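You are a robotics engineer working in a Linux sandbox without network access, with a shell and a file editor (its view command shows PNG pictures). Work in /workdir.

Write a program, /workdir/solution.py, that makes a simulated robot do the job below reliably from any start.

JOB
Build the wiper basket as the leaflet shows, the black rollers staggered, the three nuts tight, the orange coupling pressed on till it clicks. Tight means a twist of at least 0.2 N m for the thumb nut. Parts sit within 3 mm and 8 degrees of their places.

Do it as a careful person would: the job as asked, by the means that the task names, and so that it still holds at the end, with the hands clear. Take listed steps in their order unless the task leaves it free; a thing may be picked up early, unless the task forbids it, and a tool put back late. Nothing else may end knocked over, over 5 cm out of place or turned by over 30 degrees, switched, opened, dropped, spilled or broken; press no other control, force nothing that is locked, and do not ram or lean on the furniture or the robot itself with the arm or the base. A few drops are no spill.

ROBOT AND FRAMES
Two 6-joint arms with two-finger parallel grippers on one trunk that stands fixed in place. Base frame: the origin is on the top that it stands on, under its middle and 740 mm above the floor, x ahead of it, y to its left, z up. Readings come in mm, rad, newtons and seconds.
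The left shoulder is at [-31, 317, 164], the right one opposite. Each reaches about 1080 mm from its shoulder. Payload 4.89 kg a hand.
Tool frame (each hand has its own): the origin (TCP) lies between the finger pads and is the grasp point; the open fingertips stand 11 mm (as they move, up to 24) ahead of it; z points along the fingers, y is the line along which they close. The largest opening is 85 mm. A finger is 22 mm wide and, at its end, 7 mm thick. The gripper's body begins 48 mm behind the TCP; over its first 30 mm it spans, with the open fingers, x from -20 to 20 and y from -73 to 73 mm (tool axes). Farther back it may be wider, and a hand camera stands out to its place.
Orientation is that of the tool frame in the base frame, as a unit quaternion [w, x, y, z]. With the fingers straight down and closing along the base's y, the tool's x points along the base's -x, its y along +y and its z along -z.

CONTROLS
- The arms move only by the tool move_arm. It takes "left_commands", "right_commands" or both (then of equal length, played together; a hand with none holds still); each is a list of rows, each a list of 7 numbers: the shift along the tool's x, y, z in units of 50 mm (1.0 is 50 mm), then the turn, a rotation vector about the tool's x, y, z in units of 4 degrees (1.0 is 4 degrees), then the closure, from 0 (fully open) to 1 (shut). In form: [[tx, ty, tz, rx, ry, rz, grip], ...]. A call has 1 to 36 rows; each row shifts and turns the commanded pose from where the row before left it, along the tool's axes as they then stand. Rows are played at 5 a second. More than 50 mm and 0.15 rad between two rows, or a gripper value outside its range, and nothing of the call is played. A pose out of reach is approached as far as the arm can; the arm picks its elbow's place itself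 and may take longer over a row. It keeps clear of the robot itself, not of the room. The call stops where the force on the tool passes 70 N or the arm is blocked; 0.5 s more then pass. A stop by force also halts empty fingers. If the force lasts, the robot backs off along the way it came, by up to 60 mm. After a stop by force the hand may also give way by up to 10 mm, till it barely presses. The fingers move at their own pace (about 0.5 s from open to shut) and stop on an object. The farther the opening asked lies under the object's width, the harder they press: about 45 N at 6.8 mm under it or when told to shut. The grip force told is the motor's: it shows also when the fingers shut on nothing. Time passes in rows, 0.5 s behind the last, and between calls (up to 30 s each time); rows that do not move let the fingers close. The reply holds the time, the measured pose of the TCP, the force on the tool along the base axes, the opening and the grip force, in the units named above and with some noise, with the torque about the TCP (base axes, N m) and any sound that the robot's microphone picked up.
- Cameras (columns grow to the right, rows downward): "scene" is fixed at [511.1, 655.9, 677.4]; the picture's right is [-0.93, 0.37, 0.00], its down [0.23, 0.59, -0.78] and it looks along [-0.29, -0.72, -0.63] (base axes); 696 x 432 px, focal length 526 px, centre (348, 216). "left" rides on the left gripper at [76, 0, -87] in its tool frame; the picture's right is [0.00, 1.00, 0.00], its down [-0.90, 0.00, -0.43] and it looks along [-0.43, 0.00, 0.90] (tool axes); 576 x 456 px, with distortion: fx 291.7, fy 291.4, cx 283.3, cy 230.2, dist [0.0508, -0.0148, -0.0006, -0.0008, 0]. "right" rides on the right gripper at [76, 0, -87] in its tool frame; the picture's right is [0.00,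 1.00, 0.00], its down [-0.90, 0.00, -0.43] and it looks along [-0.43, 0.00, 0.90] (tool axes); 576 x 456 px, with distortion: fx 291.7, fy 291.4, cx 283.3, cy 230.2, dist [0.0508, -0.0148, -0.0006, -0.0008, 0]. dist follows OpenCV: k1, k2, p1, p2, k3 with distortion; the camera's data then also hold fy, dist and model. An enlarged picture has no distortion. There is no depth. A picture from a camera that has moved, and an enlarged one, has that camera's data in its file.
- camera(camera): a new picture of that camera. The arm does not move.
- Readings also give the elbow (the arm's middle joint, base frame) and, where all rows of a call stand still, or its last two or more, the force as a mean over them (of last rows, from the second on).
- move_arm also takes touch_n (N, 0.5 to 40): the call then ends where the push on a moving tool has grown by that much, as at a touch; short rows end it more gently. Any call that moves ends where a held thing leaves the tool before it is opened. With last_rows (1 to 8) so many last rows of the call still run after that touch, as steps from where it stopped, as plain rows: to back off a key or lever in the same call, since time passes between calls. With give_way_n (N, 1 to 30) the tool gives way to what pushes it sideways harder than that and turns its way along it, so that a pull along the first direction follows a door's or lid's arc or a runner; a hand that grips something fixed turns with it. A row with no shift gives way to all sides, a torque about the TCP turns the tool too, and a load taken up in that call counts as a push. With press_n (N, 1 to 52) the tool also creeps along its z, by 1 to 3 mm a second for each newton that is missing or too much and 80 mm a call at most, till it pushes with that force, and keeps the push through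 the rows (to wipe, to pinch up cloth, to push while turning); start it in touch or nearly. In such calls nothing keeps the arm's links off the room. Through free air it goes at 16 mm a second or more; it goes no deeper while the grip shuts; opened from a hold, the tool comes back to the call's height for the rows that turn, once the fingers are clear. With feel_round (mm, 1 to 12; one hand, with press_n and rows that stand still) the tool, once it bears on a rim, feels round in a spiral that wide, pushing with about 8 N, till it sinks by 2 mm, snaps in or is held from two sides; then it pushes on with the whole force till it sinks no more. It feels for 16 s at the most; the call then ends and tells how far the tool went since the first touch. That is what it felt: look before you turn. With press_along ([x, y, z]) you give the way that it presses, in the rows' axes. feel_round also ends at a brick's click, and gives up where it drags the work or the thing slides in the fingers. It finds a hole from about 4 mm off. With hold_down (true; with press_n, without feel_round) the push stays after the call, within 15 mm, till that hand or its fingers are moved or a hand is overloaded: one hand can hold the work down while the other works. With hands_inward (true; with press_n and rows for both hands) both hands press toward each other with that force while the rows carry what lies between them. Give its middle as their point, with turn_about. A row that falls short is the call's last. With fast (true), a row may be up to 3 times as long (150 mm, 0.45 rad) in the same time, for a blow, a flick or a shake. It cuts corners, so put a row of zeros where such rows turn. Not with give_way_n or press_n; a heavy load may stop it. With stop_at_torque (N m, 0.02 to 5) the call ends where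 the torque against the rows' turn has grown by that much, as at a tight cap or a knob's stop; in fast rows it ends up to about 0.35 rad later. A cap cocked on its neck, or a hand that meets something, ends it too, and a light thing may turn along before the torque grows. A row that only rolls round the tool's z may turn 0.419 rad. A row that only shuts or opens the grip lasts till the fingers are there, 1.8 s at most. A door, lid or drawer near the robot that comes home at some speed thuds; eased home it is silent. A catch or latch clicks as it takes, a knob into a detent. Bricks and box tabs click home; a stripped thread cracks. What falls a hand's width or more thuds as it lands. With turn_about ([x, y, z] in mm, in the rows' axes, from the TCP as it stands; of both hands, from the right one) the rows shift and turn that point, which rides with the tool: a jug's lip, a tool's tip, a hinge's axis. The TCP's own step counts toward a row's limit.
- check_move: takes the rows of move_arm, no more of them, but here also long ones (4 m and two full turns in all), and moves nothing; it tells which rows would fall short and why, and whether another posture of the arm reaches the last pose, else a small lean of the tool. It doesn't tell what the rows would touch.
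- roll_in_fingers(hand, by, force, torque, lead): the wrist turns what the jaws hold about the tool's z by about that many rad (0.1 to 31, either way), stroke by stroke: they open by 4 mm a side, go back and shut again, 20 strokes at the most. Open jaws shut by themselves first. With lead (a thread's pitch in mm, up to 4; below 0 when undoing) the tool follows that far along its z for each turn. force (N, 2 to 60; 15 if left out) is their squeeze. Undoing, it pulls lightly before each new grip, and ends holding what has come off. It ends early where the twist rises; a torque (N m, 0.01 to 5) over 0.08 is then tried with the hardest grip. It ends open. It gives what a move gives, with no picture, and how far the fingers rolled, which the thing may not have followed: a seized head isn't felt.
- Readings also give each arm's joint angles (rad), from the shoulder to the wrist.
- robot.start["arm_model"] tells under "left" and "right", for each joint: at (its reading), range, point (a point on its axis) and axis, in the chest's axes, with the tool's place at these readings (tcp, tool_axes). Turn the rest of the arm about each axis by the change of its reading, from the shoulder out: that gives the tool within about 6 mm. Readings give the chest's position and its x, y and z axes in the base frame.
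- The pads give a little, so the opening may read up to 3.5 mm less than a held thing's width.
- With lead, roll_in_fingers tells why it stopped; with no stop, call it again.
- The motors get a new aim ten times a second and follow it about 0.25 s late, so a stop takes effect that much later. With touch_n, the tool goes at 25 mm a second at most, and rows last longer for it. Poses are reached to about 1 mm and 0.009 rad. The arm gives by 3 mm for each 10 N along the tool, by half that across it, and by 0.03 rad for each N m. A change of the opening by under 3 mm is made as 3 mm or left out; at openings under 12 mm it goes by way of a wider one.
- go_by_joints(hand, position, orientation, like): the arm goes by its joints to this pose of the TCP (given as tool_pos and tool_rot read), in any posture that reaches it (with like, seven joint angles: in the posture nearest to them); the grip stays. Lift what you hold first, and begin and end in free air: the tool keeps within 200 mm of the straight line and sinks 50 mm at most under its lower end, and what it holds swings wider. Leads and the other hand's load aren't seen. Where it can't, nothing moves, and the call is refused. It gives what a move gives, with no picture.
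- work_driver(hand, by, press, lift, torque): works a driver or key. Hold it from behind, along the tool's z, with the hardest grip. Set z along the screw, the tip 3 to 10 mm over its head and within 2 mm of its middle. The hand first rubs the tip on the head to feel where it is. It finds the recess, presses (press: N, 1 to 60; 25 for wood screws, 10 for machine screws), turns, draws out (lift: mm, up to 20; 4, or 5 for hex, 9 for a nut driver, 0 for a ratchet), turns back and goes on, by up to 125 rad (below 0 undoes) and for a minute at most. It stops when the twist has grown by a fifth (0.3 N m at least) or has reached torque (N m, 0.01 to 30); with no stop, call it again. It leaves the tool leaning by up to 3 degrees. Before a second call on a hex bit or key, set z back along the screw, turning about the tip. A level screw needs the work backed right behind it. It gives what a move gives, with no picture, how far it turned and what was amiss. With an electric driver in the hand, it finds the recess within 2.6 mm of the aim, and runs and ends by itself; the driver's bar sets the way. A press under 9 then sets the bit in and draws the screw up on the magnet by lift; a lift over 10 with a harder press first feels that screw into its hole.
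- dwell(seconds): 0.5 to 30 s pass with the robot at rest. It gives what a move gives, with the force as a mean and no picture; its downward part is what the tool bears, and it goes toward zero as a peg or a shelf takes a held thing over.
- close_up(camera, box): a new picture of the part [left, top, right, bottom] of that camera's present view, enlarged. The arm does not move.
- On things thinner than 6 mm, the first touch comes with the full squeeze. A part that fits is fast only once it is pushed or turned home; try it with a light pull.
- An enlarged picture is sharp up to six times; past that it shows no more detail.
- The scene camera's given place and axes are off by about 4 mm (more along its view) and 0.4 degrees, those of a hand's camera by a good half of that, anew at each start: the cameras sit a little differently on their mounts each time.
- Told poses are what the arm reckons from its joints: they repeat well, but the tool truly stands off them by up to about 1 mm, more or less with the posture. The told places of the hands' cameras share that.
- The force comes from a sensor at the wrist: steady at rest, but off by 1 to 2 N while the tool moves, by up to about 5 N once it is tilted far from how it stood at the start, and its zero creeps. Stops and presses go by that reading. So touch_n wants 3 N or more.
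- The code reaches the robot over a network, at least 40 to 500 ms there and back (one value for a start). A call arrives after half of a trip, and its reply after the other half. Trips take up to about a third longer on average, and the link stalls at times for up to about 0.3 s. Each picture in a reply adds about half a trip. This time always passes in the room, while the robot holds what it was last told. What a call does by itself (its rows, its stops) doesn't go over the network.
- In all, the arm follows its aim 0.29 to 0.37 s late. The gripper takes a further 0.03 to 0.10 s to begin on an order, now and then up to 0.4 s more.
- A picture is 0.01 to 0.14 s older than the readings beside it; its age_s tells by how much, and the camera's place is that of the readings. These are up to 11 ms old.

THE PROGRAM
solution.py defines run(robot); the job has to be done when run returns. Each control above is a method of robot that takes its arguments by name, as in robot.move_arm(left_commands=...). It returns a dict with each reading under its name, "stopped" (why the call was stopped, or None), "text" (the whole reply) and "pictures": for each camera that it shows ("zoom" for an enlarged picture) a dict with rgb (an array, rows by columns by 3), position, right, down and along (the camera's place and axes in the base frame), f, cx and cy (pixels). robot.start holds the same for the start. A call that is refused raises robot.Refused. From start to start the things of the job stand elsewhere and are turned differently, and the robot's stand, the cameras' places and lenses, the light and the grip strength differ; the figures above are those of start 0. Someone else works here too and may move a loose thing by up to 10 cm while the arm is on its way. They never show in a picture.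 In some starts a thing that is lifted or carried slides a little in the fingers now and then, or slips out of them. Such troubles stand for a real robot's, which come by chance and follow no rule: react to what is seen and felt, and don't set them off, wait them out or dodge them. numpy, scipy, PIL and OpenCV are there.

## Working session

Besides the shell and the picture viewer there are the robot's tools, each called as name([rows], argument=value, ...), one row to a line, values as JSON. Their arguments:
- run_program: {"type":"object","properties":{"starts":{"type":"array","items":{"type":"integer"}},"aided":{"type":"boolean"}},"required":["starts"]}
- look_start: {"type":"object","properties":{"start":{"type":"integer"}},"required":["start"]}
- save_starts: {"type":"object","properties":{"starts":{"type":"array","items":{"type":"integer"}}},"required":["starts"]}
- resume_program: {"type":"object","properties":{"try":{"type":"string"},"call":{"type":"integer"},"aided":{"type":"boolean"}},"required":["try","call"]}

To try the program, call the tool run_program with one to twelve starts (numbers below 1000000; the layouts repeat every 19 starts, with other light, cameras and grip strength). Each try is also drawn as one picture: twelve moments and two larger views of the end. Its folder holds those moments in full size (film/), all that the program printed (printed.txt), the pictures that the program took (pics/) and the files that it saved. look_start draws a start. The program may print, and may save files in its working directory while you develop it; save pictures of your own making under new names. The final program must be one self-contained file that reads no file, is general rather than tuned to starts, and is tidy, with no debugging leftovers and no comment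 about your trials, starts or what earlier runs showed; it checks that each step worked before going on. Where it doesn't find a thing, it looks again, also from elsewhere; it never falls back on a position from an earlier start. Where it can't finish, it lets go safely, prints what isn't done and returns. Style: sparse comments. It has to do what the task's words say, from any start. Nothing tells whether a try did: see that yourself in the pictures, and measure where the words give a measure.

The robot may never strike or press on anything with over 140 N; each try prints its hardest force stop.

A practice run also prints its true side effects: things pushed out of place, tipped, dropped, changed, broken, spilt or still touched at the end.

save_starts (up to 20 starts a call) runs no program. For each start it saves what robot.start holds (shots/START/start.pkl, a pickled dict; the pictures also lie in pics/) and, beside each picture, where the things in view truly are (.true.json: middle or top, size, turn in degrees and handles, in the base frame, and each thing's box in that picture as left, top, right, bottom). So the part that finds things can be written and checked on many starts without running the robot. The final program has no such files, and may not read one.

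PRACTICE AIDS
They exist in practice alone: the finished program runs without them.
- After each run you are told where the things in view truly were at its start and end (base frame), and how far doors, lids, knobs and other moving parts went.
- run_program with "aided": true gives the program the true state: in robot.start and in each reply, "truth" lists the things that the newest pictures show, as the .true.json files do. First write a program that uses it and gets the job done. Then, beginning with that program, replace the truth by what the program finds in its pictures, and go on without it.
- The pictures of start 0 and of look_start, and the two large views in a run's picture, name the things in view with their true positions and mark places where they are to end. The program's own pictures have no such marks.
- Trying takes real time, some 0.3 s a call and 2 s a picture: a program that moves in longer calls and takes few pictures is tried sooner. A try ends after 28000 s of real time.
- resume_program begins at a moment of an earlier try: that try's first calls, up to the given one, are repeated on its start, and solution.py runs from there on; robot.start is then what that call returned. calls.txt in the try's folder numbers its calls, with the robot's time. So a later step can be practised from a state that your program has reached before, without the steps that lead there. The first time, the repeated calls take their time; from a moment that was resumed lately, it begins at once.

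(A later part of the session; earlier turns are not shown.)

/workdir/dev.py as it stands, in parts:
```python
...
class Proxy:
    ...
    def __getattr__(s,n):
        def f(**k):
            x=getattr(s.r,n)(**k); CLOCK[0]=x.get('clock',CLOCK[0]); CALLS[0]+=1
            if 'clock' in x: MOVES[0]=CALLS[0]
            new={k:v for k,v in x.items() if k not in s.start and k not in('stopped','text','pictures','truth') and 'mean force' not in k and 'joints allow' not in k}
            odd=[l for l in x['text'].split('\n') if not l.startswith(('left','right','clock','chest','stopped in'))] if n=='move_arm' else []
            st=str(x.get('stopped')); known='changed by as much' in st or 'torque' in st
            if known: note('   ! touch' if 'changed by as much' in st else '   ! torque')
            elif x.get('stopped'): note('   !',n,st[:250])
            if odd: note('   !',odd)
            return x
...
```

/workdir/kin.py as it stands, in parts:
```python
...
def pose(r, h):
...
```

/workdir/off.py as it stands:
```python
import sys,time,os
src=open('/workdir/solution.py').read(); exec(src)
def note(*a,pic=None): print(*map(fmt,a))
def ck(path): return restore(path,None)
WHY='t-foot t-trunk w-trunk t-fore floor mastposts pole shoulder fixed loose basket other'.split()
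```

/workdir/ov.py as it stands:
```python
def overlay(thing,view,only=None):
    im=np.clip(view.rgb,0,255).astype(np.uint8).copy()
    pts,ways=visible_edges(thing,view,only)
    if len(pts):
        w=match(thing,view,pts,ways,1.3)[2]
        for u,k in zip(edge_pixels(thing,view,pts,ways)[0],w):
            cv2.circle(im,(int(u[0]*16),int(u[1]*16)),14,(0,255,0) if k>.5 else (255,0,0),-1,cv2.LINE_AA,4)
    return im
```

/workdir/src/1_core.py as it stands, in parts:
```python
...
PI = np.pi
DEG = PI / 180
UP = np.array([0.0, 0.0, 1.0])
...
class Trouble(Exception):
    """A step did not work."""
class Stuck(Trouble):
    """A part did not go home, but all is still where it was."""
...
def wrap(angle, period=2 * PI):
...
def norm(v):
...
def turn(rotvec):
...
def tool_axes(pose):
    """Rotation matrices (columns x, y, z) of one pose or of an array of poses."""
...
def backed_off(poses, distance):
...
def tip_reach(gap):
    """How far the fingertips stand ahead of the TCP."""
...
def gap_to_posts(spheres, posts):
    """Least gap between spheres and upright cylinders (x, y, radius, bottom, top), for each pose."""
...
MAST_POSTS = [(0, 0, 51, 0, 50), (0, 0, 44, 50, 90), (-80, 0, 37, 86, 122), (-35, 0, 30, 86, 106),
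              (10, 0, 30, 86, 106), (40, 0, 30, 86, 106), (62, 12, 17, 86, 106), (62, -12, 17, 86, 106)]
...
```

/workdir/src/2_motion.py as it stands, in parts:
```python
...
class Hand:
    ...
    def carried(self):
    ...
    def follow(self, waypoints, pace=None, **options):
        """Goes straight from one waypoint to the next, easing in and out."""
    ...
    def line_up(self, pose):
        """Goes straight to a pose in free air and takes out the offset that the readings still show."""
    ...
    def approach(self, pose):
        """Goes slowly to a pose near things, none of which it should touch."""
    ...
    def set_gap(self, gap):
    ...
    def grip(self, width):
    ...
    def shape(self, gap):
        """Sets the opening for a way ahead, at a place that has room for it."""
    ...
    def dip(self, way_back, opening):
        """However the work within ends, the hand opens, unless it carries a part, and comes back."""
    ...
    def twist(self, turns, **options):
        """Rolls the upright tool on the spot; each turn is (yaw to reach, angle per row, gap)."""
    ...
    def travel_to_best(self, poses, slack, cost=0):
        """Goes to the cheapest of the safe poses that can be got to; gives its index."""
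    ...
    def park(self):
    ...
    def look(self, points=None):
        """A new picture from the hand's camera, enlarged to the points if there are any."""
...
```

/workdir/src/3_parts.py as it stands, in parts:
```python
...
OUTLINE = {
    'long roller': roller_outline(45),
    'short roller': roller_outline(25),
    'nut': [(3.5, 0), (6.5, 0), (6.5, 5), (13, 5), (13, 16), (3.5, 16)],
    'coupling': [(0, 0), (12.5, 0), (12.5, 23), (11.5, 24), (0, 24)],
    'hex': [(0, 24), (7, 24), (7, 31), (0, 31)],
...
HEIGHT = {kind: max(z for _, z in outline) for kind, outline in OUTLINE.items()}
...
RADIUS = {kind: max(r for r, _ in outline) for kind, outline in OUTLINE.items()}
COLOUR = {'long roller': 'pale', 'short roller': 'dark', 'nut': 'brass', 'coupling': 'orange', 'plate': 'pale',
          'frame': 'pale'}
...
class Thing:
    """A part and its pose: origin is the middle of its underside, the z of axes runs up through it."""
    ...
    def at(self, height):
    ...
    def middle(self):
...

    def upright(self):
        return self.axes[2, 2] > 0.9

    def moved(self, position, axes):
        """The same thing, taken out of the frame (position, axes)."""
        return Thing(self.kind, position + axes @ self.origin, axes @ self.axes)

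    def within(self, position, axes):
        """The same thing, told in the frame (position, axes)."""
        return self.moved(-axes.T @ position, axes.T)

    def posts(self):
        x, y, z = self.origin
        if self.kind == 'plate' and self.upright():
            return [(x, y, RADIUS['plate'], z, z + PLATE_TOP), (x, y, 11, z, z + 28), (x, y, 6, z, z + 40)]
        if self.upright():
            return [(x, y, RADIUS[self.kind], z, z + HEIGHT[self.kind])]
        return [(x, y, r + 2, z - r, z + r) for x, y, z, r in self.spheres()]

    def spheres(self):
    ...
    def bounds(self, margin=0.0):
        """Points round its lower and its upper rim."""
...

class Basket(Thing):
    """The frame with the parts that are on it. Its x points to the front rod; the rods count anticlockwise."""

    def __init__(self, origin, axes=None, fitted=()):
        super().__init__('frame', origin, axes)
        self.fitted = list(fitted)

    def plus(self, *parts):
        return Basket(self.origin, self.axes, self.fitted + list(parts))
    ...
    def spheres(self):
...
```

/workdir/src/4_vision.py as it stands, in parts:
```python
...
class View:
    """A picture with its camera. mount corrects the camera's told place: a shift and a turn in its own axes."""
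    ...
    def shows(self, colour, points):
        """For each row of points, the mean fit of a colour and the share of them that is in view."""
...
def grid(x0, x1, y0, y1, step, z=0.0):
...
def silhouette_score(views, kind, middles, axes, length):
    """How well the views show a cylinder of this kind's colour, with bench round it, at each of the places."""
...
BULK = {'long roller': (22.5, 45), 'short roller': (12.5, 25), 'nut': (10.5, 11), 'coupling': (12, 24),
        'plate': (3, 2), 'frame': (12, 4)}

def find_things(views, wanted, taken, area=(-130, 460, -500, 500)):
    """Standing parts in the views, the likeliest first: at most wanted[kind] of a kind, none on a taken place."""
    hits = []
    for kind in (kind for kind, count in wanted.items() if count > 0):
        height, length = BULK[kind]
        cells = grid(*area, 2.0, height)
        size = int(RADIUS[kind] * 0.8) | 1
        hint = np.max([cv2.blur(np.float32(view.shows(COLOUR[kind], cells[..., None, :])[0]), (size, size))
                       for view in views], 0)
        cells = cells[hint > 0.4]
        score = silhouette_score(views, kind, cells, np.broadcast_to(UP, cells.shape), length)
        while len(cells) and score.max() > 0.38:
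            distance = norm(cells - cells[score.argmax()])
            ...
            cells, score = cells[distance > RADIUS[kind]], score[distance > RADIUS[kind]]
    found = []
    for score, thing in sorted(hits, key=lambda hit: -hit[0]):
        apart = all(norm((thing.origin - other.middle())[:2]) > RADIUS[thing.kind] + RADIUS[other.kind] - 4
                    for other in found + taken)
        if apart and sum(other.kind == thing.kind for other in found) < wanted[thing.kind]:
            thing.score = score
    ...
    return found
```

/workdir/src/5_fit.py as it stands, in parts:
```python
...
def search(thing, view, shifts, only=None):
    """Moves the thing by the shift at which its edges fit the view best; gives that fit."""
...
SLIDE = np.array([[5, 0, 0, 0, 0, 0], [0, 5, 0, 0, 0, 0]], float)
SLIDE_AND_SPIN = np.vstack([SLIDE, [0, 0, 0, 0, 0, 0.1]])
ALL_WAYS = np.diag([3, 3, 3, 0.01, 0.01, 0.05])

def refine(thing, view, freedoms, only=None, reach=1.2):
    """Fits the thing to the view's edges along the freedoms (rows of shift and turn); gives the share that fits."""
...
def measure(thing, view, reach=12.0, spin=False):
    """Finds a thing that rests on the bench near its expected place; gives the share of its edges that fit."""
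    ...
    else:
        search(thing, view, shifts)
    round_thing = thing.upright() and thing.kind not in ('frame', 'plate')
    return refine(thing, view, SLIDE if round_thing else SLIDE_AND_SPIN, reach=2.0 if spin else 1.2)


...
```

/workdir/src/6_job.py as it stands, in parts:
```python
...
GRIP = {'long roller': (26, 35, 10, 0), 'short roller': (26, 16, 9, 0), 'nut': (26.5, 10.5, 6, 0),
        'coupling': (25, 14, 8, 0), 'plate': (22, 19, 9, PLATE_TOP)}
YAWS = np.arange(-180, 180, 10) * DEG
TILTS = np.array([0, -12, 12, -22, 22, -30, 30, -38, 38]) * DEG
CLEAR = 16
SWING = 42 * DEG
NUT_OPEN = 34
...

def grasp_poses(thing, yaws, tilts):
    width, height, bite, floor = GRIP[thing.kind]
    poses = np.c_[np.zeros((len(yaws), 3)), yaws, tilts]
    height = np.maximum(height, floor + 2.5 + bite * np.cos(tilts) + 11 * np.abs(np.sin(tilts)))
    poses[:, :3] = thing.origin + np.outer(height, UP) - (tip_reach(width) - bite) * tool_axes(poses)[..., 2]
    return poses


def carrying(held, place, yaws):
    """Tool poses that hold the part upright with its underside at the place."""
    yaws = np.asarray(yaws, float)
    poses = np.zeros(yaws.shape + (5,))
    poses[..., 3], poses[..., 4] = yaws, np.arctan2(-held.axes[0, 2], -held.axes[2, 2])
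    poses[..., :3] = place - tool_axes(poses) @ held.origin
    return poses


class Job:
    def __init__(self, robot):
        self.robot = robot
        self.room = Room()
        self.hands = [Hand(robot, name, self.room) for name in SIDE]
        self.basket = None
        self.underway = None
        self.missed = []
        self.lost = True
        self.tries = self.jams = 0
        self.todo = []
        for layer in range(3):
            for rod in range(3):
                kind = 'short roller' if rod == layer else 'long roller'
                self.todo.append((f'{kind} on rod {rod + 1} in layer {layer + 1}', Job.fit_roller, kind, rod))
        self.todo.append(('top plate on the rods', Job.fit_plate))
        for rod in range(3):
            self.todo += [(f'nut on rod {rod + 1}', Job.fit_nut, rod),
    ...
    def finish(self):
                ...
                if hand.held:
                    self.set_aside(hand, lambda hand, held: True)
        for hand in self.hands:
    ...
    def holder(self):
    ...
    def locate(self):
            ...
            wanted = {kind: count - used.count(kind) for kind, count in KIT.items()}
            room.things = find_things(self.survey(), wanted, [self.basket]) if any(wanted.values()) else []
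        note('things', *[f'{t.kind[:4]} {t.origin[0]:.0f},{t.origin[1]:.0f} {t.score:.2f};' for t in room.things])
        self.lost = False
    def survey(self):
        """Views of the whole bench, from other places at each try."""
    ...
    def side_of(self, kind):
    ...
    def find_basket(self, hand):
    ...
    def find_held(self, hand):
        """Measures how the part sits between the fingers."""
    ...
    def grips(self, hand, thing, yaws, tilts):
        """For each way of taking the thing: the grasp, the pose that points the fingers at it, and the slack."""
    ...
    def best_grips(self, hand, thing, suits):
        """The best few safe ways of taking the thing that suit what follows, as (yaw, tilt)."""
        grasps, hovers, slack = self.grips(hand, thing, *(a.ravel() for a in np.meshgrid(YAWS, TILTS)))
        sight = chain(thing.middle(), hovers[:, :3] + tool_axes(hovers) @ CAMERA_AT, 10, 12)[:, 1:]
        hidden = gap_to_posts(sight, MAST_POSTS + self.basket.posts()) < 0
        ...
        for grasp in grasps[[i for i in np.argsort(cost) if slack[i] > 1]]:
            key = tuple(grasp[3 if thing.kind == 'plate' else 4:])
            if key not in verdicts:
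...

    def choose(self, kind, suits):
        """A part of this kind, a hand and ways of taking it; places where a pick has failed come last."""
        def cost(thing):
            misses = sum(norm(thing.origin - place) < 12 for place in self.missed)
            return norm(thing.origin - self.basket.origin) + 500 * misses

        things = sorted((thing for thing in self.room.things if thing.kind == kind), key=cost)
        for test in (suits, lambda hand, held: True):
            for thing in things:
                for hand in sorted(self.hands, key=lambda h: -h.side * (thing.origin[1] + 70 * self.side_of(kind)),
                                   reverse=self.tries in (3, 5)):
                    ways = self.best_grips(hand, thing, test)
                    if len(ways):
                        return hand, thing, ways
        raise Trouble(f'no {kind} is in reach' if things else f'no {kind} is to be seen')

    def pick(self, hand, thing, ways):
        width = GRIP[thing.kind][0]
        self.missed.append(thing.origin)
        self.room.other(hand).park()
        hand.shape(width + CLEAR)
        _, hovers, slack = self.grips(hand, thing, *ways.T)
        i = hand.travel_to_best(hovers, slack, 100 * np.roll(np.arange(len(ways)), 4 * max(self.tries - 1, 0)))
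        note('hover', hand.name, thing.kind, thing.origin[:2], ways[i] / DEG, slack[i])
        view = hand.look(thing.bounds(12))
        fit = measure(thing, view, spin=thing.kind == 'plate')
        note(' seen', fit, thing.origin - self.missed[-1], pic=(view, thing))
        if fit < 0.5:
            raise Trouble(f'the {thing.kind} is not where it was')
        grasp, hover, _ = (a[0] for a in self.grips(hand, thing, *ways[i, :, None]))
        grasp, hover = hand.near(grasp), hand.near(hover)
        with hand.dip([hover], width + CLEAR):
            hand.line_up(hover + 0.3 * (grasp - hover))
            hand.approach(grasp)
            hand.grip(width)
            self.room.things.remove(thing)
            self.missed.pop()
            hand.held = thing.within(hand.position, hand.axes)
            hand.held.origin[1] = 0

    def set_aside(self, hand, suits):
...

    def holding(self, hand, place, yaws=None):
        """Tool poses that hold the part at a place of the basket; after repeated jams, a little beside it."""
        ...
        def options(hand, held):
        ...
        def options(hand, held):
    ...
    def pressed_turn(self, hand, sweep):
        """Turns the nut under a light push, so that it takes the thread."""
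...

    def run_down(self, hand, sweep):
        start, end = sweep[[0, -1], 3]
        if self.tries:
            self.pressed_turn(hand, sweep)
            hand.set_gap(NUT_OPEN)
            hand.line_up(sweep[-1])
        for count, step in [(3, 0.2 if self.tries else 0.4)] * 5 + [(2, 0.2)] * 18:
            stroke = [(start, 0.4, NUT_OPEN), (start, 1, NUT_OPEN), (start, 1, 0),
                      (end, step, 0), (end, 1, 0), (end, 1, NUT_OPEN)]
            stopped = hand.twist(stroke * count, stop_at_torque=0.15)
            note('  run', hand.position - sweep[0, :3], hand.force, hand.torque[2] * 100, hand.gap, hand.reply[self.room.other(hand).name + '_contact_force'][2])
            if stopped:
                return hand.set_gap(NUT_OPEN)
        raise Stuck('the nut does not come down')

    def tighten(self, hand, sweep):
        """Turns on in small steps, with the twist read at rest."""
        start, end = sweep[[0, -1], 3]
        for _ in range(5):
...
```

```bash
cd /workdir; grep -a -A200 'ck 11 ' runs/031_start21/log.txt | head -62 | cut -c1-150; grep -a 'pin \|pinned\|twists\|seated' runs/031_start{19,25,30}/log.txt | cut -c10-190 | head -30
```

```text
424 === ck 11 call 203/202 nut on rod 1
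427    ! ['head pan, tilt: [0.017, 1.154]']
431    ! ['head pan, tilt: [0.017, 1.154]']
431 hover right nut [99.0 -44.0] [120.0 -22.0] 14.82
431  seen 0.88 [0.6 -1.1 0.0] #49
433    ! ['head pan, tilt: [0.017, 1.154]']
436    ! ['head pan, tilt: [0.017, 1.154]']
438    ! ['head pan, tilt: [0.017, 1.154]']
438  gap 26.80 [-0.3 -0.2 0.6]
440    ! ['head pan, tilt: [0.017, 1.154]']
446    ! ['head pan, tilt: [0.017, 1.154]']
452    ! ['head pan, tilt: [0.017, 1.154]']
452 aside [320.0 -60.0 0.0] 10.00
452  held 0.78 1 [0.3 1.0 0.3] [0.5 0.0 0.2] #50
455    ! ['head pan, tilt: [0.017, 1.154]']
459    ! touch
459    ! ['head pan, tilt: [0.017, 1.154]']
460    ! ['head pan, tilt: [0.017, 1.154]']
460  down [0.7 0.4 -0.1] [-0.6 -0.1 -0.1]
461    ! ['head pan, tilt: [0.017, 1.154]']
463    ! ['head pan, tilt: [0.017, 1.154]']
470    ! ['head pan, tilt: [0.017, 1.154]']
470 hover right nut [320.7 -59.6] [-180.0 0.0] 13.42
470  seen 0.79 [0.5 -0.0 0.0] #51
472    ! ['head pan, tilt: [0.017, 1.154]']
473    ! ['head pan, tilt: [0.017, 1.154]']
476    ! ['head pan, tilt: [0.017, 1.154]']
477    ! ['head pan, tilt: [0.017, 1.154]']
477  gap 26.50 [0.3 0.1 0.2]
479    ! ['head pan, tilt: [0.017, 1.154]']
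485    ! ['head pan, tilt: [0.017, 1.154]']
485 ready [-156.1 0.1] 62.34
485  held 0.77 1 [0.2 -0.7 0.2] [-0.0 0.0 -0.0] #52
485  basket 0.78 [-0.0 0.1 0.0] 0.25 [0.0 0.1] #53
488    ! ['head pan, tilt: [0.017, 1.154]']
488  entry [-0.3 0.2 0.4] [0.2 0.6 -0.6] [-0.2 -0.7 28.8]
491    ! touch
491    ! ['head pan, tilt: [0.017, 1.154]']
492    ! ['head pan, tilt: [0.017, 1.154]']
492  touch [0.3 -0.2 4.1] [0.1 0.7 -0.1] [0.0 0.1 -0.0]
496    ! ['head pan, tilt: [0.017, 1.154]']
496  turned [0.6 0.4 3.5] [2.8 -0.4 4.6]
498    ! ['head pan, tilt: [0.017, 1.154]']
502    ! ['head pan, tilt: [0.017, 1.154]']
502  basket 0.76 [0.0 -0.2 0.1] 0.31 [0.0 0.1] #54
502  shown 0.93
502 === ck 12 call 235/234 nut on rod 1 tight
502 plans 4 4 4
505    ! ['head pan, tilt: [0.017, 1.154]']
505  basket 0.77 [0.2 0.2 -0.3] -0.07 [0.0 0.1] #55
508    ! ['head pan, tilt: [0.017, 1.154]']
513    ! ['head pan, tilt: [0.017, 1.154]']
513 pin left [235.5 48.2 66.0] [434.4 42.0] 4.53 42
514    ! ['head pan, tilt: [0.017, 1.154]']
516    ! ['head pan, tilt: [0.017, 1.154]']
517    ! ['head pan, tilt: [0.017, 1.154]']
520    ! ['head pan, tilt: [0.017, 1.154]']
521    ! ['head pan, tilt: [0.017, 1.154]']
521  gap 24.80 [-0.8 0.5 0.2]
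521  basket 0.77 [-0.1 -0.0 0.3] 0.02 [0.0 0.1] #56
524    ! ['head pan, tilt: [0.017, 1.154]']
525    ! ['head pan, tilt: [0.017, 1.154]']
start19/log.txt:536 pin right [137.0 -95.2 49.6] [311.0 55.0] 7.96 0
start19/log.txt:545  pin touch [-0.5 0.5 -12.9] [1.8 0.7 2.1]
start19/log.txt:547  pinned [-0.3 0.4 -13.1] [-1.1 -1.1 18.3]
start19/log.txt:679  twists [41.0] [2.5 -5.6 -0.4] 26.00
start19/log.txt:693  seated 0.93
start19/log.txt:770 pin right [177.4 -21.6 52.3] [9.0 45.0] 8.76 0
start19/log.txt:781  pin touch [-0.4 -0.4 -13.4] [-0.7 -0.6 1.5]
start19/log.txt:783  pinned [-0.1 -0.3 -13.5] [-3.4 -2.9 17.9]
start19/log.txt:944  twists [43.0] [5.8 8.2 -0.3] 26.00
start19/log.txt:958  seated 0.96
start19/log.txt:1016 pin right [176.5 -23.1 51.8] [2.8 45.0] 8.78 0
start19/log.txt:1025  pin touch [0.3 0.4 -13.1] [-0.9 -0.3 2.3]
start19/log.txt:1027  pinned [0.5 0.4 -13.2] [-2.7 -1.4 17.8]
start19/log.txt:1277 pin right [176.2 -24.0 52.1] [1.9 45.0] 8.83 0
start19/log.txt:1285  pin touch [1.2 -0.0 -13.3] [-0.5 -0.3 2.1]
start19/log.txt:1287  pinned [1.4 0.1 -13.5] [-3.0 -2.2 17.5]
start19/log.txt:1391 pin left [178.2 -15.8 49.4] [29.6 55.0] 11.25 0
start19/log.txt:1404  pin touch [1.0 -0.6 -12.6] [-1.5 0.8 1.2]
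start19/log.txt:1406  pinned [1.1 -0.4 -12.8] [-2.0 1.8 17.1]
start19/log.txt:1517 pin right [176.5 -24.0 51.7] [2.3 45.0] 8.81 0
start19/log.txt:1528  pin touch [0.1 0.6 -13.3] [-0.7 -0.3 2.3]
start19/log.txt:1530  pinned [0.4 0.6 -13.5] [-2.5 -2.0 17.8]
start19/log.txt:1645 pin right [176.4 -24.0 51.8] [2.7 45.0] 8.81 0
start19/log.txt:1654  pin touch [0.4 0.8 -13.4] [-0.4 0.0 2.3]
start19/log.txt:1656  pinned [0.6 0.9 -13.6] [-2.6 -1.5 17.9]
start19/log.txt:1768 pin right [176.4 -24.0 51.8] [2.9 45.0] 8.81 0
start19/log.txt:1775  pin touch [0.7 -0.2 -13.3] [0.4 -0.1 2.4]
start19/log.txt:1777  pinned [0.9 -0.2 -13.5] [-1.9 -1.5 18.1]
start19/log.txt:1887 pin right [176.4 -24.2 52.0] [2.5 45.0] 8.82 0
start19/log.txt:1896  pin touch [1.0 -0.7 -13.2] [-0.9 0.1 2.2]
```

```bash
cd /workdir && for r in runs/031_start*; do echo $r; ls -l --time-style=full-iso $r/solution.py $r/ck_00.pkl $r/ck_01.pkl $r/ck_05.pkl $r/ck_11.pkl $r/ck_12.pkl $r/ck_13.pkl $r/ck_14.pkl $r/log.txt $r/film.png| awk '{printf "%s ", substr($7,1,8)}'; echo; grep -a '=== ck' $r/log.txt | awk '$4==1||$4==5||$4==11||$4==12||$4==13||$4==14{printf "%s ",$1}'; echo; done; for r in runs/027_start*; do echo $r $(ls -l --time-style=full-iso $r/ck_00.pkl $r/log.txt $r/film.png| awk '{printf "%s ", substr($7,1,8)}') $(tail -20 $r/log.txt | grep -a -o '^[0-9]*' | tail -1); done; nproc; uptime
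```

```text
runs/031_start19
00:43:01 00:45:22 00:48:36 00:54:08 00:55:34 01:12:13 01:14:15 00:00:00 02:41:54 00:43:01 
118 251 480 521 693 756 
runs/031_start21
00:42:59 00:45:06 00:47:52 00:52:41 00:54:51 01:11:59 01:15:11 00:00:00 01:41:04 00:42:58 
108 229 424 502 747 797 
runs/031_start25
00:43:02 00:45:18 00:48:43 00:54:02 00:56:36 01:16:58 01:18:57 00:00:00 01:39:32 00:43:01 
114 253 477 560 813 865 
runs/031_start30
00:43:01 00:45:19 00:49:02 00:53:46 00:56:24 00:57:30 00:58:57 00:00:00 02:24:25 00:43:00 
118 272 478 578 622 668 
runs/027_start0 23:54:52 00:00:00 23:56:59 96
runs/027_start3 23:55:01 00:00:00 23:58:32 146
runs/027_start4 23:54:21 00:00:00 23:55:51 64
runs/027_start5 23:55:00 00:00:00 00:03:22 329
runs/027_start6 23:54:15 00:00:00 00:00:20 232
runs/027_start7 23:54:19 00:00:00 23:58:05 150
runs/027_start8 23:54:19 00:00:00 23:55:52 63
runs/027_start9 23:54:58 00:00:00 23:59:40 186
2
 02:47:29 up  6:48,  0 users,  load average: 0.01, 0.04, 0.01
```

```bash
cd /workdir && grep -av 'head pan' runs/031_start21/log.txt | grep -a -A32 'pin left' | head -36 | cut -c1-120;  grep -av 'head pan' runs/031_start19/log.txt | sed -n '/^547/,/^693/p' | cut -c1-120; grep -av 'head pan' runs/031_start30/log.txt | grep -a -B6 -A14 'slipped' | cut -c1-260
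```

```text
513 pin left [235.5 48.2 66.0] [434.4 42.0] 4.53 42
521  gap 24.80 [-0.8 0.5 0.2]
521  basket 0.77 [-0.1 -0.0 0.3] 0.02 [0.0 0.1] #56
540   run [-0.1 0.9 -0.0] [0.2 0.6 -0.9] 0.00 34.70 -0.10
550   run [0.1 0.5 -0.5] [0.2 0.5 -0.3] -1.00 34.40 0.30
560   run [-0.1 0.5 -0.3] [0.1 0.5 -0.1] 1.00 34.00 0.20
571   run [-0.5 0.5 -0.2] [0.5 0.3 -0.3] -1.00 33.70 0.20
581   run [-0.6 0.3 -0.9] [0.3 0.4 -0.2] 1.00 34.00 0.40
590   run [-0.8 0.4 -0.2] [0.1 1.1 -0.1] 0.00 34.00 0.30
598   run [-0.6 0.0 -0.0] [0.2 1.1 -0.5] -1.00 34.00 0.20
607   run [-0.7 0.7 -0.4] [0.1 0.3 -0.4] -1.00 34.00 0.40
616   run [-0.8 0.8 -0.0] [0.2 0.4 -0.2] 0.00 34.00 0.10
624   run [-0.5 0.5 -0.3] [1.1 1.1 -0.5] -1.00 34.00 -0.20
633   run [-0.5 0.5 -0.0] [0.9 0.9 -0.5] 0.00 34.40 -0.40
642   run [-0.6 0.6 -0.1] [0.9 0.8 -0.4] -1.00 34.00 -0.20
650   run [-0.5 0.5 0.2] [0.8 0.9 -0.5] 0.00 34.40 -0.50
659   run [-0.7 0.2 -0.2] [0.8 1.1 -0.2] -1.00 34.40 -0.50
668   run [-0.4 0.5 -0.1] [0.6 1.0 -0.2] 0.00 34.40 -0.80
677   run [-0.5 0.7 -0.0] [0.9 1.2 -0.1] 0.00 34.40 -0.60
686   run [-0.3 0.4 -0.1] [0.9 1.1 -0.2] -1.00 34.00 -0.30
695   run [-0.6 0.6 -0.0] [1.1 0.9 -0.7] 0.00 34.00 -0.80
704   run [-0.6 0.7 0.1] [0.7 0.7 -0.1] 0.00 34.00 -0.30
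713   run [-0.5 0.5 -0.0] [0.7 0.9 0.1] -1.00 34.00 -0.70
722   run [-0.4 0.6 0.2] [0.8 1.3 -0.5] 0.00 34.00 -0.70
731   run [-0.3 0.0 -0.4] [0.9 1.2 0.1] 0.00 34.00 -0.20
740   run [-0.3 0.3 -0.3] [1.0 1.4 -0.4] 0.00 34.00 -0.80
747 TROUBLE nut on rod 1 tight the nut does not come down
747 === ck 13 call 276/276 nut on rod 1 tight
747 plans 4 4 4
758  basket 0.74 [-1.9 1.9 0.5] -4.17 [-0.3 0.3] #57
766 pin right [250.4 -2.1 52.2] [311.3 45.0] 7.39 0
774    ! touch
774  pin touch [0.5 0.6 -13.6] [-0.5 -0.1 1.5]
--
865 pin left [206.7 71.9 50.0] [422.1 55.0] 7.80 0
873    ! touch
547  pinned [-0.3 0.4 -13.1] [-1.1 -1.1 18.3]
547  basket 0.87 [-0.0 0.1 -0.2] 0.02 [-0.1 0.2] #54
566   run [0.1 -0.4 -0.2] [-0.6 0.9 -1.1] 2.00 34.10 20.30
577   run [0.2 -0.2 0.3] [-0.9 0.6 -0.7] 0.00 34.30 20.40
588   run [-0.1 -0.4 0.0] [-0.3 0.6 -0.9] 1.00 34.10 20.10
598   run [0.1 -0.2 -0.3] [-0.2 0.7 -1.2] 0.00 34.30 20.10
609   run [0.0 0.0 -0.2] [-0.8 0.7 -0.6] 2.00 34.10 20.90
618   run [0.2 -0.1 0.6] [-0.3 0.4 -1.8] 1.00 34.10 20.30
627   run [0.3 -0.5 0.3] [-0.5 0.4 -1.1] 0.00 34.30 20.70
636   run [0.2 -0.2 0.1] [-0.5 0.7 -0.9] 0.00 34.30 20.60
644   run [0.5 -0.5 -0.1] [-0.5 0.7 -0.8] 0.00 34.30 20.80
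653   run [0.6 -0.6 -0.1] [-0.3 0.1 -0.7] 2.00 34.80 20.30
662   run [0.7 -0.2 0.4] [-0.2 0.3 -1.0] 2.00 34.10 19.90
671   run [-0.1 -0.6 0.4] [0.1 0.6 -0.9] 0.00 33.50 19.60
673    ! torque
673   run [1.6 0.0 0.1] [-0.1 -0.4 -1.8] 2.00 33.50 19.70
679  twists [41.0] [2.5 -5.6 -0.4] 26.00
693  basket 0.88 [7.7 1.4 -0.1] -7.55 [0.0 -0.3] #55
446 === ck 10 call 188/187 top plate on the rods
464 hover left plate [60.9 140.2] [-180.0 0.0] 20.40
464  seen 0.96 [-1.9 1.1 0.0] #45
472  gap 22.00 [0.1 -0.5 1.2]
477    ! move_arm stopped in row 12 (left hand): the held thing left the tool; the commanded pose is now the measured one
477    ! ['heard: thud']
478 TROUBLE top plate on the rods the plate has slipped out of the fingers
478 === ck 11 call 200/200 LOCATE
484  basket 0.54 [-0.7 1.1 2.2] -1.10 [0.4 0.8] #46
484  shown 0.13
484  basket 0.85 [-0.8 0.7 1.1] -0.08 [0.0 0.1] #47
503  basket 0.58 [-0.1 0.4 -1.0] 0.04 [-0.0 0.2] #48
503  shown 0.20
503  basket 0.86 [0.2 0.3 -0.6] -0.15 [0.1 0.1] #49
524  basket 0.52 [-0.1 -0.1 0.1] -0.00 [0.2 -0.0] #50
524  shown 0.07
524  basket 0.86 [0.1 -0.1 0.3] 0.09 [0.1 -0.1] #51
578 things plat 80,121 0.93; coup 50,289 0.87; nut 155,125 0.81; nut 249,191 0.79; nut 203,305 0.72;
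578 === ck 12 call 221/221 top plate on the rods
591 hover left plate [80.0 121.0] [150.0 0.0] 20.62
591  seen 0.92 [-1.2 1.2 0.0] #52
```

```bash
cd /workdir
sed -i "s/if not l.startswith(('left','right','clock','chest','stopped in'))/if not l.startswith(('left','right','clock','chest','stopped in','head pan'))/" dev.py; for r in 022 023 024 025 026; do echo == $r; grep -a -n 'stop_at_torque' runs/${r}_start2/solution.py | cut -c1-170; done; awk '/def run_nut/,/def fit_coupling|^STEPS/' runs/026_start2/solution.py | head -70; cut -c1-150 runs/026_start2/log.txt | head -40
```

```text
== 022
1329:            stopped = hand.twist([(end, 4 * DEG, 0), (end, 1, 0)], stop_at_torque=0.12)
== 023
1365:                if n and hand.twist(stroke * n, stop_at_torque=0.15):
1377:            stopped = hand.twist([(end, 4 * DEG, 0), (end, 1, 0)], stop_at_torque=0.3)
== 024
1385:                if n and hand.twist(stroke * n, stop_at_torque=0.15):
1397:            stopped = hand.twist([(end, 4 * DEG, 0), (end, 1, 0)], stop_at_torque=0.3)
== 025
1391:                if n and hand.twist(stroke * n, stop_at_torque=0.15):
1403:            stopped = hand.twist([(end, 4 * DEG, 0), (end, 1, 0)], stop_at_torque=0.3)
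== 026
1391:                if n and hand.twist(stroke * n, stop_at_torque=0.15):
1403:            stopped = hand.twist([(end, 4 * DEG, 0), (end, 1, 0)], stop_at_torque=0.3)
1527:        stopped=hand.twist([(end, 0.4, 0), (end, 1, 0)], stop_at_torque=0.15); show('fast')
1535:    stopped=hand.twist([(end, 2*DEG, 0)][:1] if 0 else [(start-60*DEG,2*DEG,0)], stop_at_torque=0.36); show('slow')
    def run_nut(self):
        hand, rod, height = self.working
        height = self.find_nut(hand, rod, height)
        self.way_back = self.brace(hand, rod)
        for i in range(20):
            height = self.find_nut(hand, rod, height, 2.5 if i else 1.0)
            count = min(int((height - NUT_SEAT - 1.0) / STROKE), 6)
            start, end = self.swing(hand, rod)
            stroke = [(start, 0.4, NUT_OPEN), (start, 1, NUT_OPEN), (start, 1, 0), (end, 0.4, 0), (end, 1, 0), (end, 1, NUT_OPEN)]
            if count < 1:
                break
            for n in (count // 2, count - count // 2):
                if n and hand.twist(stroke * n, stop_at_torque=0.15):
                    hand.set_gap(NUT_OPEN)
                    break
                height -= n * STROKE
        self.working = hand, rod, height

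    def tighten(self):
        hand, rod, height = self.working
        for _ in range(10):
            start, end = self.swing(hand, rod)
            hand.twist([(start, 0.4, NUT_OPEN), (start, 1, NUT_OPEN), (start, 1, 0), (start, 1, 0)])
            t0 = hand.torque[2]
            stopped = hand.twist([(end, 4 * DEG, 0), (end, 1, 0)], stop_at_torque=0.3)
            note(' slow', (hand.pose[3] - start) / DEG, t0 * 100, hand.torque * 100, hand.force, hand.gap)
            hand.set_gap(NUT_OPEN)
            if stopped:
                break
        self.find_nut(hand, rod, height)
        hand.go([shifted(hand.aimed(), 30 * UP)])
        helper = self.room.other(hand)
        helper.set_gap(26 + CLEAR)
        helper.go([self.way_back])
        self.basket.fitted.append(('nut', rod_place(rod, NUT_SEAT)))
        self.find_basket(hand)

    # ------------------------------------------------------------ coupling

    def fit_coupling(self):
0 === step 13 last move call 0
620 fast -84.18 24.80 [-3.8 0.2 0.6] 0.00 nut 251.0 plate -110.0
626 fast -84.28 24.80 [-0.9 -3.2 0.5] 2.00 nut 160.0 plate -110.0
632 fast -84.28 25.20 [-1.6 -2.7 0.2] 2.00 nut 71.0 plate -110.0
637 fast -84.28 24.80 [-2.8 -1.8 0.2] 0.00 nut -20.0 plate -110.0
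643 fast -84.18 24.80 [-4.4 -0.2 0.5] 3.00 nut 251.0 plate -110.0
648    ! move_arm stopped in row 3 (left hand): the torque grew by the amount asked; the comm {}
648 fast -24.12 24.80 [0.7 -0.7 0.1] -23.00 nut 221.0 plate -109.0
648 clock: 648.0
left_tool_pos: [174.7, 32.7, 167.5]
left_tool_rot: [0.005, 0.017, 1.0, 0.002]
left_contact_force: [0.7, -0.7, 0.1]
left_wrist_torque: [-0.2, 0.03, -0.23]
left_finger_gap: 24.8
left_gripper_force: 40.8
left_joint angles: [0.951, -0.166, 0.0, 2.196, 2.032, 1.58, 0.918]
left_elbow: [14.0, 473.0, 583.1]
right_tool_pos: [216.0, -19.3, 62.2]
right_tool_rot: [-0.226, 0.722, -0.594, -0.275]
right_contact_force: [1.6, 0.5, 0.6]
right_wrist_torque: [0.16, -0.09, -0.11]
right_finger_gap: 25.2
right_gripper_force: 40.6
right_joint angles: [0.461, 0.096, 0.0, 2.686, 3.011, 0.873, -1.22]
right_elbow: [93.0, -396.0, 587.0]
left joints allow a turn about the tool's z of: [4.014, -2.094]
chest position: [-0.1, -0.1, 164.1]
chest axes: [[1.0, 0.0, 0.0], [0.0, 1.0, 0.0], [0.0, 0.0, 1.0]]
stopped in row 3 (left hand): the torque grew by the amount asked; the commanded pose is now the measured o
651 regrip -358.16 26.80 [-0.6 1.2 0.8] -2.00 nut 221.0 plate -109.0
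654 turn -363.65 26.80 [-0.2 1.7 0.7] 18.00 
656 turn -368.04 26.80 [-0.1 1.2 0.5] 13.00 nut 218.0 plate -111.0
658 turn -372.08 26.80 [-0.8 0.8 0.4] 8.00 
660 turn -376.33 26.40 [-0.0 1.4 0.3] 4.00 nut 218.0 plate -111.0
662 turn -379.88 26.00 [-0.1 0.4 0.8] -3.00 
664 turn -24.47 25.60 [-0.4 0.8 0.4] -14.00 nut 218.0 plate -111.0
666 turn -27.22 24.80 [-0.5 0.6 -0.1] 13.00 
668 turn -32.05 25.20 [2.8 1.8 0.1] 26.00 nut 216.0 plate -112.0
670 turn -35.73 25.20 [3.1 1.2 0.2] 33.00 
673 regrip -360.61 26.40 [-0.4 1.1 0.8] 8.00 nut 212.0 plate -112.0
```

```bash
cd /workdir && python3 - <<'E'
def sub(path, a, b, n=1):
    s=open(path).read(); assert s.count(a)>=1, (path,a); open(path,'w').write(s.replace(a,b,n))
def cut(path,a,b,new):
    s=open(path).read(); i=s.index(a); k=s.index(b,i); open(path,'w').write(s[:i]+new+s[k:])
p='src/3_parts.py'
sub(p,"TRIAD = ","""# The leans of its axis, in degrees, at which a part may come to rest after a fall.
RESTS = {'long roller': (0, 90), 'short roller': (0, 90), 'nut': (0, 38, 90, 180), 'coupling': (0, 90, 180),
         'plate': (0, 7, 14, 21, 28)}
TRIAD = """)
sub(p,'''    def upright(self):
        return self.axes[2, 2] > 0.9
''','''    def upright(self):
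        return self.axes[2, 2] > 0.997

    def plumb(self):
        return abs(self.axes[2, 2]) > 0.997

    def azimuth(self):
        """The direction in which it leans or, if it does not, that of its own x."""
        x, y, _ = self.axes[:, 0 if self.plumb() else 2]
        return np.arctan2(y, x)

    def flip(self):
        self.origin, self.axes = self.at(HEIGHT[self.kind]), self.axes * [1, -1, -1]
''')
sub(p,'''class Basket(Thing):''','''def rest_height(kind, lean):
    return max(r * abs(np.sin(lean)) - z * np.cos(lean) for r, z in OUTLINE[kind] + [(0, HEIGHT[kind])])


def resting(kind, spot, lean=0.0, azimuth=0.0):
    """A part on the bench with its middle over the spot."""
    thing = Thing(kind, rest_height(kind, lean) * UP, turn(azimuth * UP) @ turn([0, lean, 0]))
    thing.origin[:2] += (spot - thing.middle())[:2]
    return thing


class Basket(Thing):''')
sub(p,"        if self.kind == 'plate' and self.upright():\n","        if self.kind == 'plate' and self.axes[2, 2] > 0.99:\n")
sub(p,"        if self.upright():\n            return [(x, y, RADIUS","        if self.axes[2, 2] > 0.99:\n            return [(x, y, RADIUS")
sub(p,"""        return [(x, y, r + 2, z - r, z + r) for x, y, z, r in self.spheres()]""","""        return [(x, y, r, z - r, z + r) for x, y, z, r in self.spheres()]""")

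v='src/4_vision.py'
cut(v,"def find_things(","    found = []",'''def find_things(views, wanted, taken, fallen=False):
    """Parts in the views, the likeliest first: at most wanted[kind] of a kind, none on a taken place."""
    hits = []
    for kind in (kind for kind, count in wanted.items() if count > 0):
        height, length = BULK[kind]
        cells = grid(-130, 460, -500, 500, 2.0, height)
        size = int(RADIUS[kind] * 0.8) | 1
        hint = np.max([cv2.blur(np.float32(view.shows(COLOUR[kind], cells[..., None, :])[0]), (size, size))
                       for view in views], 0)
        cells = cells[hint > 0.4]
        stances = [(0, 0)] + [(PI / 2, i * PI / 6) for i in range(6) if fallen and RADIUS[kind] < 20]
        scores = np.array([silhouette_score(views, kind, cells + (RADIUS[kind] - height) * np.sin(lean) * UP,
                                            np.broadcast_to(resting(kind, UP, lean, azimuth).axes[:, 2], cells.shape),
                                            length) - 0.02 * lean for lean, azimuth in stances])
        while len(cells) and scores.max() > 0.38:
            stance, best = np.unravel_index(scores.argmax(), scores.shape)
            distance = norm(cells - cells[best])
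            near = (distance < 8) & (scores[stance] > 0.85 * scores.max())
            hits.append((scores.max(), resting(kind, cells[near].mean(0), *stances[stance])))
            cells, scores = cells[distance > RADIUS[kind]], scores[:, distance > RADIUS[kind]]
''')
sub(v,"""        apart = all(norm((thing.origin - other.middle())[:2]) > RADIUS[thing.kind] + RADIUS[other.kind] - 4
                    for other in found + taken)
""","""        apart = all(norm(footprint(thing)[:, None] - footprint(other)).min() > RADIUS[thing.kind] + RADIUS[other.kind] - 4
                    for other in found + taken)
""")
sub(v,"def find_things(",'''def footprint(thing):
    """Points of the bench under its axis, without the part of it that lies within its radius of its ends."""
    spare = max(HEIGHT[thing.kind] / 2 - RADIUS[thing.kind], 0)
    return (thing.middle() + np.outer([-spare, 0, spare], thing.axes[:, 2]))[:, :2]


def find_things(''')

f='src/5_fit.py'
sub(f,"""    round_thing = thing.upright() and thing.kind not in ('frame', 'plate')
    return refine(thing, view, SLIDE if round_thing else SLIDE_AND_SPIN, reach=2.0 if spin else 1.2)
""","""    round_thing = thing.plumb() and thing.kind not in ('frame', 'plate')
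    freedoms = SLIDE if round_thing else SLIDE_AND_SPIN if thing.plumb() or not spin else PROPPED
    return refine(thing, view, freedoms, reach=2.0 if spin else 1.2)


def likeliest_rest(thing, view):
    \"\"\"Tries all the ways in which a part may rest at about this place; gives the best fit and that part.\"\"\"
    kind, rough = thing.kind, []
    shifts = grid(-12, 12.1, -12, 12.1, 1.2).reshape(-1, 3)
    for lean in RESTS[kind]:
        azimuths = np.arange(0, 180 if 'roller' in kind else 360, 30 if kind == 'plate' else 12) if lean % 180 else [0]
        trials = [resting(kind, thing.middle(), lean * DEG, azimuth * DEG) for azimuth in azimuths]
        scores = [search(trial, view, shifts, lambda piece, place: piece == kind) for trial in trials]
        rough += [trials[i] for i in np.argsort(scores)[-2:]]
    fits = [measure(trial, view, 2, kind == 'plate') - 0.03 * (not trial.upright()) for trial in rough]
    note('  rests', *[f'{np.arccos(t.axes[2, 2].round(6)) / DEG:.0f}:{f:.2f}' for t, f in zip(rough, fits)])
    return max(fits), rough[np.argmax(fits)]
""")
sub(f,"ALL_WAYS = ","PROPPED = np.diag([5, 5, 2, 0.05, 0.05, 0.1])\nALL_WAYS = ")

j='src/6_job.py'
sub(j,"CLEAR = 16\n","TURNING_TILTS = np.arange(-44, 69, 8) * DEG\nCLEAR = 16\n")
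cut(j,"def grasp_poses","class Job",'''def grasp_poses(thing, yaws, tilts):
    width, height, bite, floor = GRIP[thing.kind]
    poses = np.c_[np.zeros((len(yaws), 3)), yaws, tilts]
    x, _, z = np.moveaxis(tool_axes(poses), -1, 0)

    def least_height(up):
        return 2.5 + bite * np.maximum(-z @ up, 0) + 11 * np.abs(x @ up)

    middles = thing.at(np.maximum(height, floor + least_height(thing.axes[:, 2]))[:, None])
    middles[:, 2] = np.maximum(middles[:, 2], least_height(UP))
    poses[:, :3] = middles - (tip_reach(width) - bite) * z
    return poses


def carrying(held, place, yaws, lean=0.0):
    """Tool poses that hold the part upright, or at this lean, with its underside's middle at the place."""
    yaws = np.asarray(yaws, float)
    poses = np.zeros(yaws.shape + (5,))
    poses[..., 3], poses[..., 4] = yaws, wrap(np.arctan2(-held.axes[0, 2], -held.axes[2, 2]) + lean)
    poses[..., :3] = place - tool_axes(poses) @ held.origin
    return poses


def least_lean(held):
    """The lean nearest to upright, in quarter turns, at which the hand can put the part on the bench."""
    return next(lean for lean in (0, PI / 2, -PI / 2, PI) if -48 * DEG < carrying(held, UP, 0, lean)[4] < 72 * DEG)


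def rights_to(lean):
    """A test for grips that let the hand bring a part to this lean or nearer to upright."""
    return lambda hand, held: abs(least_lean(held)) <= lean + 0.1


''')
sub(j,"self.set_aside(hand, lambda hand, held: True)","self.set_aside(hand, rights_to(PI))")
sub(j,"find_things(self.survey(), wanted, [self.basket])","find_things(self.survey(), wanted, [self.basket], fallen=True)")
sub(j,"f'{t.kind[:4]} {t.origin[0]:.0f},{t.origin[1]:.0f} {t.score:.2f};'","f'{t.kind[:4]} {t.middle()[0]:.0f},{t.middle()[1]:.0f}{\"\" if t.upright() else \" LYING\"} {t.score:.2f};'")
sub(j,"""        grasps, hovers, slack = self.grips(hand, thing, *(a.ravel() for a in np.meshgrid(YAWS, TILTS)))
""","""        ways = np.meshgrid(YAWS if thing.plumb() else thing.azimuth() + np.array([0, PI]),
                           TILTS if thing.upright() else TURNING_TILTS)
        grasps, hovers, slack = self.grips(hand, thing, *(way.ravel() for way in ways))
""")
sub(j,"key = tuple(grasp[3 if thing.kind == 'plate' else 4:])","key = tuple(grasp[4 if thing.plumb() and thing.kind != 'plate' else 3:])")
cut(j,"    def choose(self","    def holding(self",'''    def choose(self, kind, suits):
        """A part of this kind, a hand and ways of taking it; places where a pick has failed come last."""
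        def cost(thing):
            misses = sum(norm(thing.middle() - place) < 15 for place in self.missed)
            return norm(thing.origin - self.basket.origin) + 500 * misses

        things = sorted((thing for thing in self.room.things if thing.kind == kind), key=cost)
        for test in (suits, rights_to(0), rights_to(PI / 2), rights_to(PI)):
            for thing in things:
                hands = sorted(self.hands, key=lambda hand: -hand.side * (thing.origin[1] + 70 * self.side_of(kind)))
                for hand in hands[::-1] if self.tries in (3, 5) else hands:
                    for either_end in [True, True] if 'roller' in kind and not thing.plumb() else [False]:
                        if either_end:
                            thing.flip()
                        ways = self.best_grips(hand, thing, test)
                        if len(ways):
                            return hand, thing, ways
        raise Trouble(f'no {kind} is in reach' if things else f'no {kind} is to be seen')

    def pick(self, hand, thing, ways):
        """Takes the thing, unless a close look shows that it rests otherwise than was thought."""
        kind, width = thing.kind, GRIP[thing.kind][0]
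        self.missed.append(thing.middle())
        self.room.other(hand).park()
        hand.shape(width + CLEAR)
        _, hovers, slack = self.grips(hand, thing, *ways.T)
        i = hand.travel_to_best(hovers, slack, 100 * np.roll(np.arange(len(ways)), 4 * max(self.tries - 1, 0)))
        note('hover', hand.name, kind, thing.origin[:2], ways[i] / DEG, slack[i])
        view = hand.look(thing.bounds(14))
        seen = Thing(kind, thing.origin, thing.axes)
        fit = measure(seen, view, spin=kind == 'plate')
        if fit < 0.72 or kind == 'nut':
            fit, seen = max((fit + 0.02, seen), likeliest_rest(thing, view), key=lambda entry: entry[0])
        note(' seen', fit, seen.middle() - thing.middle(), seen.axes[:, 2], pic=(view, seen))
        if fit < 0.5:
            raise Trouble(f'the {kind} is not where it was')
        as_thought = seen.plumb() == thing.plumb() and seen.axes[:, 2] @ thing.axes[:, 2] > 0.97
        yaw, tilt = ways[i] + [0 if thing.plumb() else wrap(seen.azimuth() - thing.azimuth()), 0]
        thing.origin, thing.axes = seen.origin, seen.axes
        grasp, hover, slack = (way[0] for way in self.grips(hand, thing, [yaw], [tilt]))
        if not as_thought or slack < -2:
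            self.missed.pop()
            return
        grasp, hover = hand.near(grasp), hand.near(hover)
        with hand.dip([hover], width + CLEAR):
            hand.line_up(hover + 0.3 * (grasp - hover))
            hand.approach(grasp)
            hand.grip(width)
            self.room.things.remove(thing)
            self.missed.pop()
            hand.held = thing.within(hand.position, hand.axes)
            hand.held.origin[1] = 0

    def set_aside(self, hand, suits):
        """Puts the held part, as near to upright as it goes, on a free spot where a better grip can be had."""
        room, kind, lean = self.room, hand.held.kind, least_lean(hand.held)
        spots = grid(140, 331, -240, 241, 20.0).reshape(-1, 3)
        posts = MAST_POSTS + [post for thing in room.things + [self.basket] for post in thing.posts()]
        free = gap_to_posts(np.c_[spots + 2 * UP, np.full(len(spots), RADIUS[kind])][:, None], posts)
        cost = (norm(spots - self.basket.origin - [60, 0, 0]) + 0.3 * norm(spots - hand.position)
                + 6 * np.maximum(65 - free, 0))

        def putting(spot, lift, yaws):
            return carrying(hand.held, spot + (rest_height(kind, lean) + lift) * UP, yaws, lean)

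        for spot in spots[[i for i in np.argsort(cost) if free[i] > 30]][:60]:
            paths = np.array([putting(spot, lift, YAWS) for lift in (60, 30, 1)])
            slack = room.slack(hand, paths, hand.gap + CLEAR).min(0)
            if lean:
                for tilt in (-44 * DEG, 48 * DEG):
                    regrips = np.array([[*spot[:2], 30, yaw, tilt] for yaw in YAWS])
                    slack = np.minimum(slack, room.slack(hand, [regrips, backed_off(regrips, 70)], 42).min(0))
            if slack.max() > 3 and (lean or any(len(self.best_grips(h, Thing(kind, spot), suits)) for h in self.hands)):
                break
        else:
            raise Trouble(f'there is no free spot for the {kind}')
        room.other(hand).park()
        yaw = YAWS[hand.travel_to_best(paths[0], slack)]
        note('aside', spot, yaw / DEG, lean / DEG, hand.pose[4] / DEG)
        self.find_held(hand)
        above, low, down = (hand.near(putting(spot, lift, yaw)) for lift in (60, 10, -6))
        with hand.dip([above], GRIP[kind][0] + CLEAR):
            hand.approach(low)
            hand.follow([down], pace=1, touch_n=3)
            thing, hand.held = hand.carried(), None
            note(' down', thing.origin - spot, hand.force)
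            x, y, _ = thing.axes[:, 2 if abs(lean) == PI / 2 else 0]
            room.things.append(resting(kind, thing.middle(), abs(lean), np.arctan2(y, x)))

    def fetch(self, kind, place, options):
        """Takes a part and brings it to one of the poses that options offers; gives the hand that holds it."""
        def suits(hand, held):
            return hand is not barred and not least_lean(held) and options(hand, held)[1].max() > 1

        barred = self.holder() if self.tries in (3, 5) else None
        for _ in range(14):
            hand = self.holder()
            if hand is None:
                self.pick(*self.choose(kind, suits))
                continue
            poses, slack, cost = options(hand, hand.held)
            if slack.max() > 0 and hand is not barred and not least_lean(hand.held):
                self.underway = kind, place
                self.room.other(hand).park()
                i = hand.travel_to_best(poses, slack, cost)
                note('ready', hand.pose[3:] / DEG, slack[i])
                if self.find_held(hand):
                    self.find_basket(hand)
                    if options(hand, hand.held)[1][i] > -1:
                        return hand
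                    continue
            self.set_aside(hand, suits)
        raise Trouble(f'the {kind} cannot be brought to its place')

''')
cut(j,"    def run_down","    def tighten",'''    def run_down(self, hand, sweep):
        """Turns the nut stroke by stroke, at first three to a call, till the twist rises."""
        start, end = sweep[[0, -1], 3]
        regrip = [(start, 0.4, NUT_OPEN), (start, 1, NUT_OPEN), (start, 1, 0)]
        if self.tries:
            self.pressed_turn(hand, sweep)
            hand.set_gap(NUT_OPEN)
            hand.line_up(sweep[-1])
        for more in ([] if self.tries else [2] * 7) + [0] * 40:
            stroke = [(end, 0.4 if more else 0.2, 0), (end, 1, 0), (end, 1, NUT_OPEN)]
            hand.twist(regrip)
            stopped = hand.twist(stroke + (regrip + stroke) * more, stop_at_torque=0.15)
            note('  run', hand.position - sweep[0, :3], hand.force, hand.torque[2] * 100, hand.gap, (hand.pose[3] - start) / DEG, hand.reply[self.room.other(hand).name + '_contact_force'][2])
            if stopped:
                return hand.set_gap(NUT_OPEN)
        raise Stuck('the nut does not come down')

''')
E
./build.sh dev.py; cat > t12.py <<'E'
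exec(open('off.py').read())
import re
def load(f):
    v,kind,o,ax,fitted=pickle.load(open(f,'rb')); view=View.__new__(View); view.__dict__=v; view.rgb=np.float32(view.rgb); view.load=None
    return view,Thing(kind,o,ax)
if __name__=='__main__':
  n={}
  for log in sorted(glob.glob('runs/031*/log.txt')+glob.glob('runs/030*/log.txt')):
    for m in re.finditer(r' seen .*#(\d+)',open(log).read()):
        view,t=load(log[:-7]+f'ov_{int(m[1]):03d}.pkl'); n[t.kind]=n.get(t.kind,0)+1
        if n[t.kind]<=(8 if t.kind=='nut' else 2):
            t0=time.time(); print(t.kind,end=''); likeliest_rest(t,view); print(f'      {time.time()-t0:.1f}s') if n[t.kind]==1 else 0
E
python3 t12.py
```

```text
coupling  rests 0:0.80 90:0.23 90:0.28 180:0.33
      0.8s
short roller  rests 0:0.94 90:0.24 90:0.24
      0.5s
long roller  rests 0:0.84 90:0.23 90:0.23
      0.5s
long roller  rests 0:0.86 90:0.21 90:0.21
short roller  rests 0:0.64 90:0.32 90:0.32
plate  rests 0:0.91 0:0.93 0:0.93 0:0.80 0:0.93 15:0.33 13:0.54 25:0.27 20:0.33
      3.0s
nut  rests 0:0.89 38:0.38 38:0.33 90:0.23 90:0.21 180:0.31
      1.4s
nut  rests 0:0.85 38:0.39 38:0.39 90:0.21 90:0.22 180:0.31
nut  rests 0:0.83 38:0.32 38:0.34 90:0.24 90:0.26 180:0.29
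plate  rests 0:0.89 0:0.90 0:0.90 0:0.83 0:0.89 16:0.27 18:0.41 24:0.31 21:0.37
nut  rests 0:0.88 38:0.28 38:0.26 90:0.20 90:0.21 180:0.29
nut  rests 0:0.79 38:0.34 38:0.43 90:0.18 90:0.20 180:0.29
nut  rests 0:0.87 38:0.30 38:0.32 90:0.26 90:0.19 180:0.33
nut  rests 0:0.77 38:0.29 38:0.29 90:0.23 90:0.22 180:0.28
nut  rests 0:0.87 38:0.43 38:0.37 90:0.18 90:0.16 180:0.32
```

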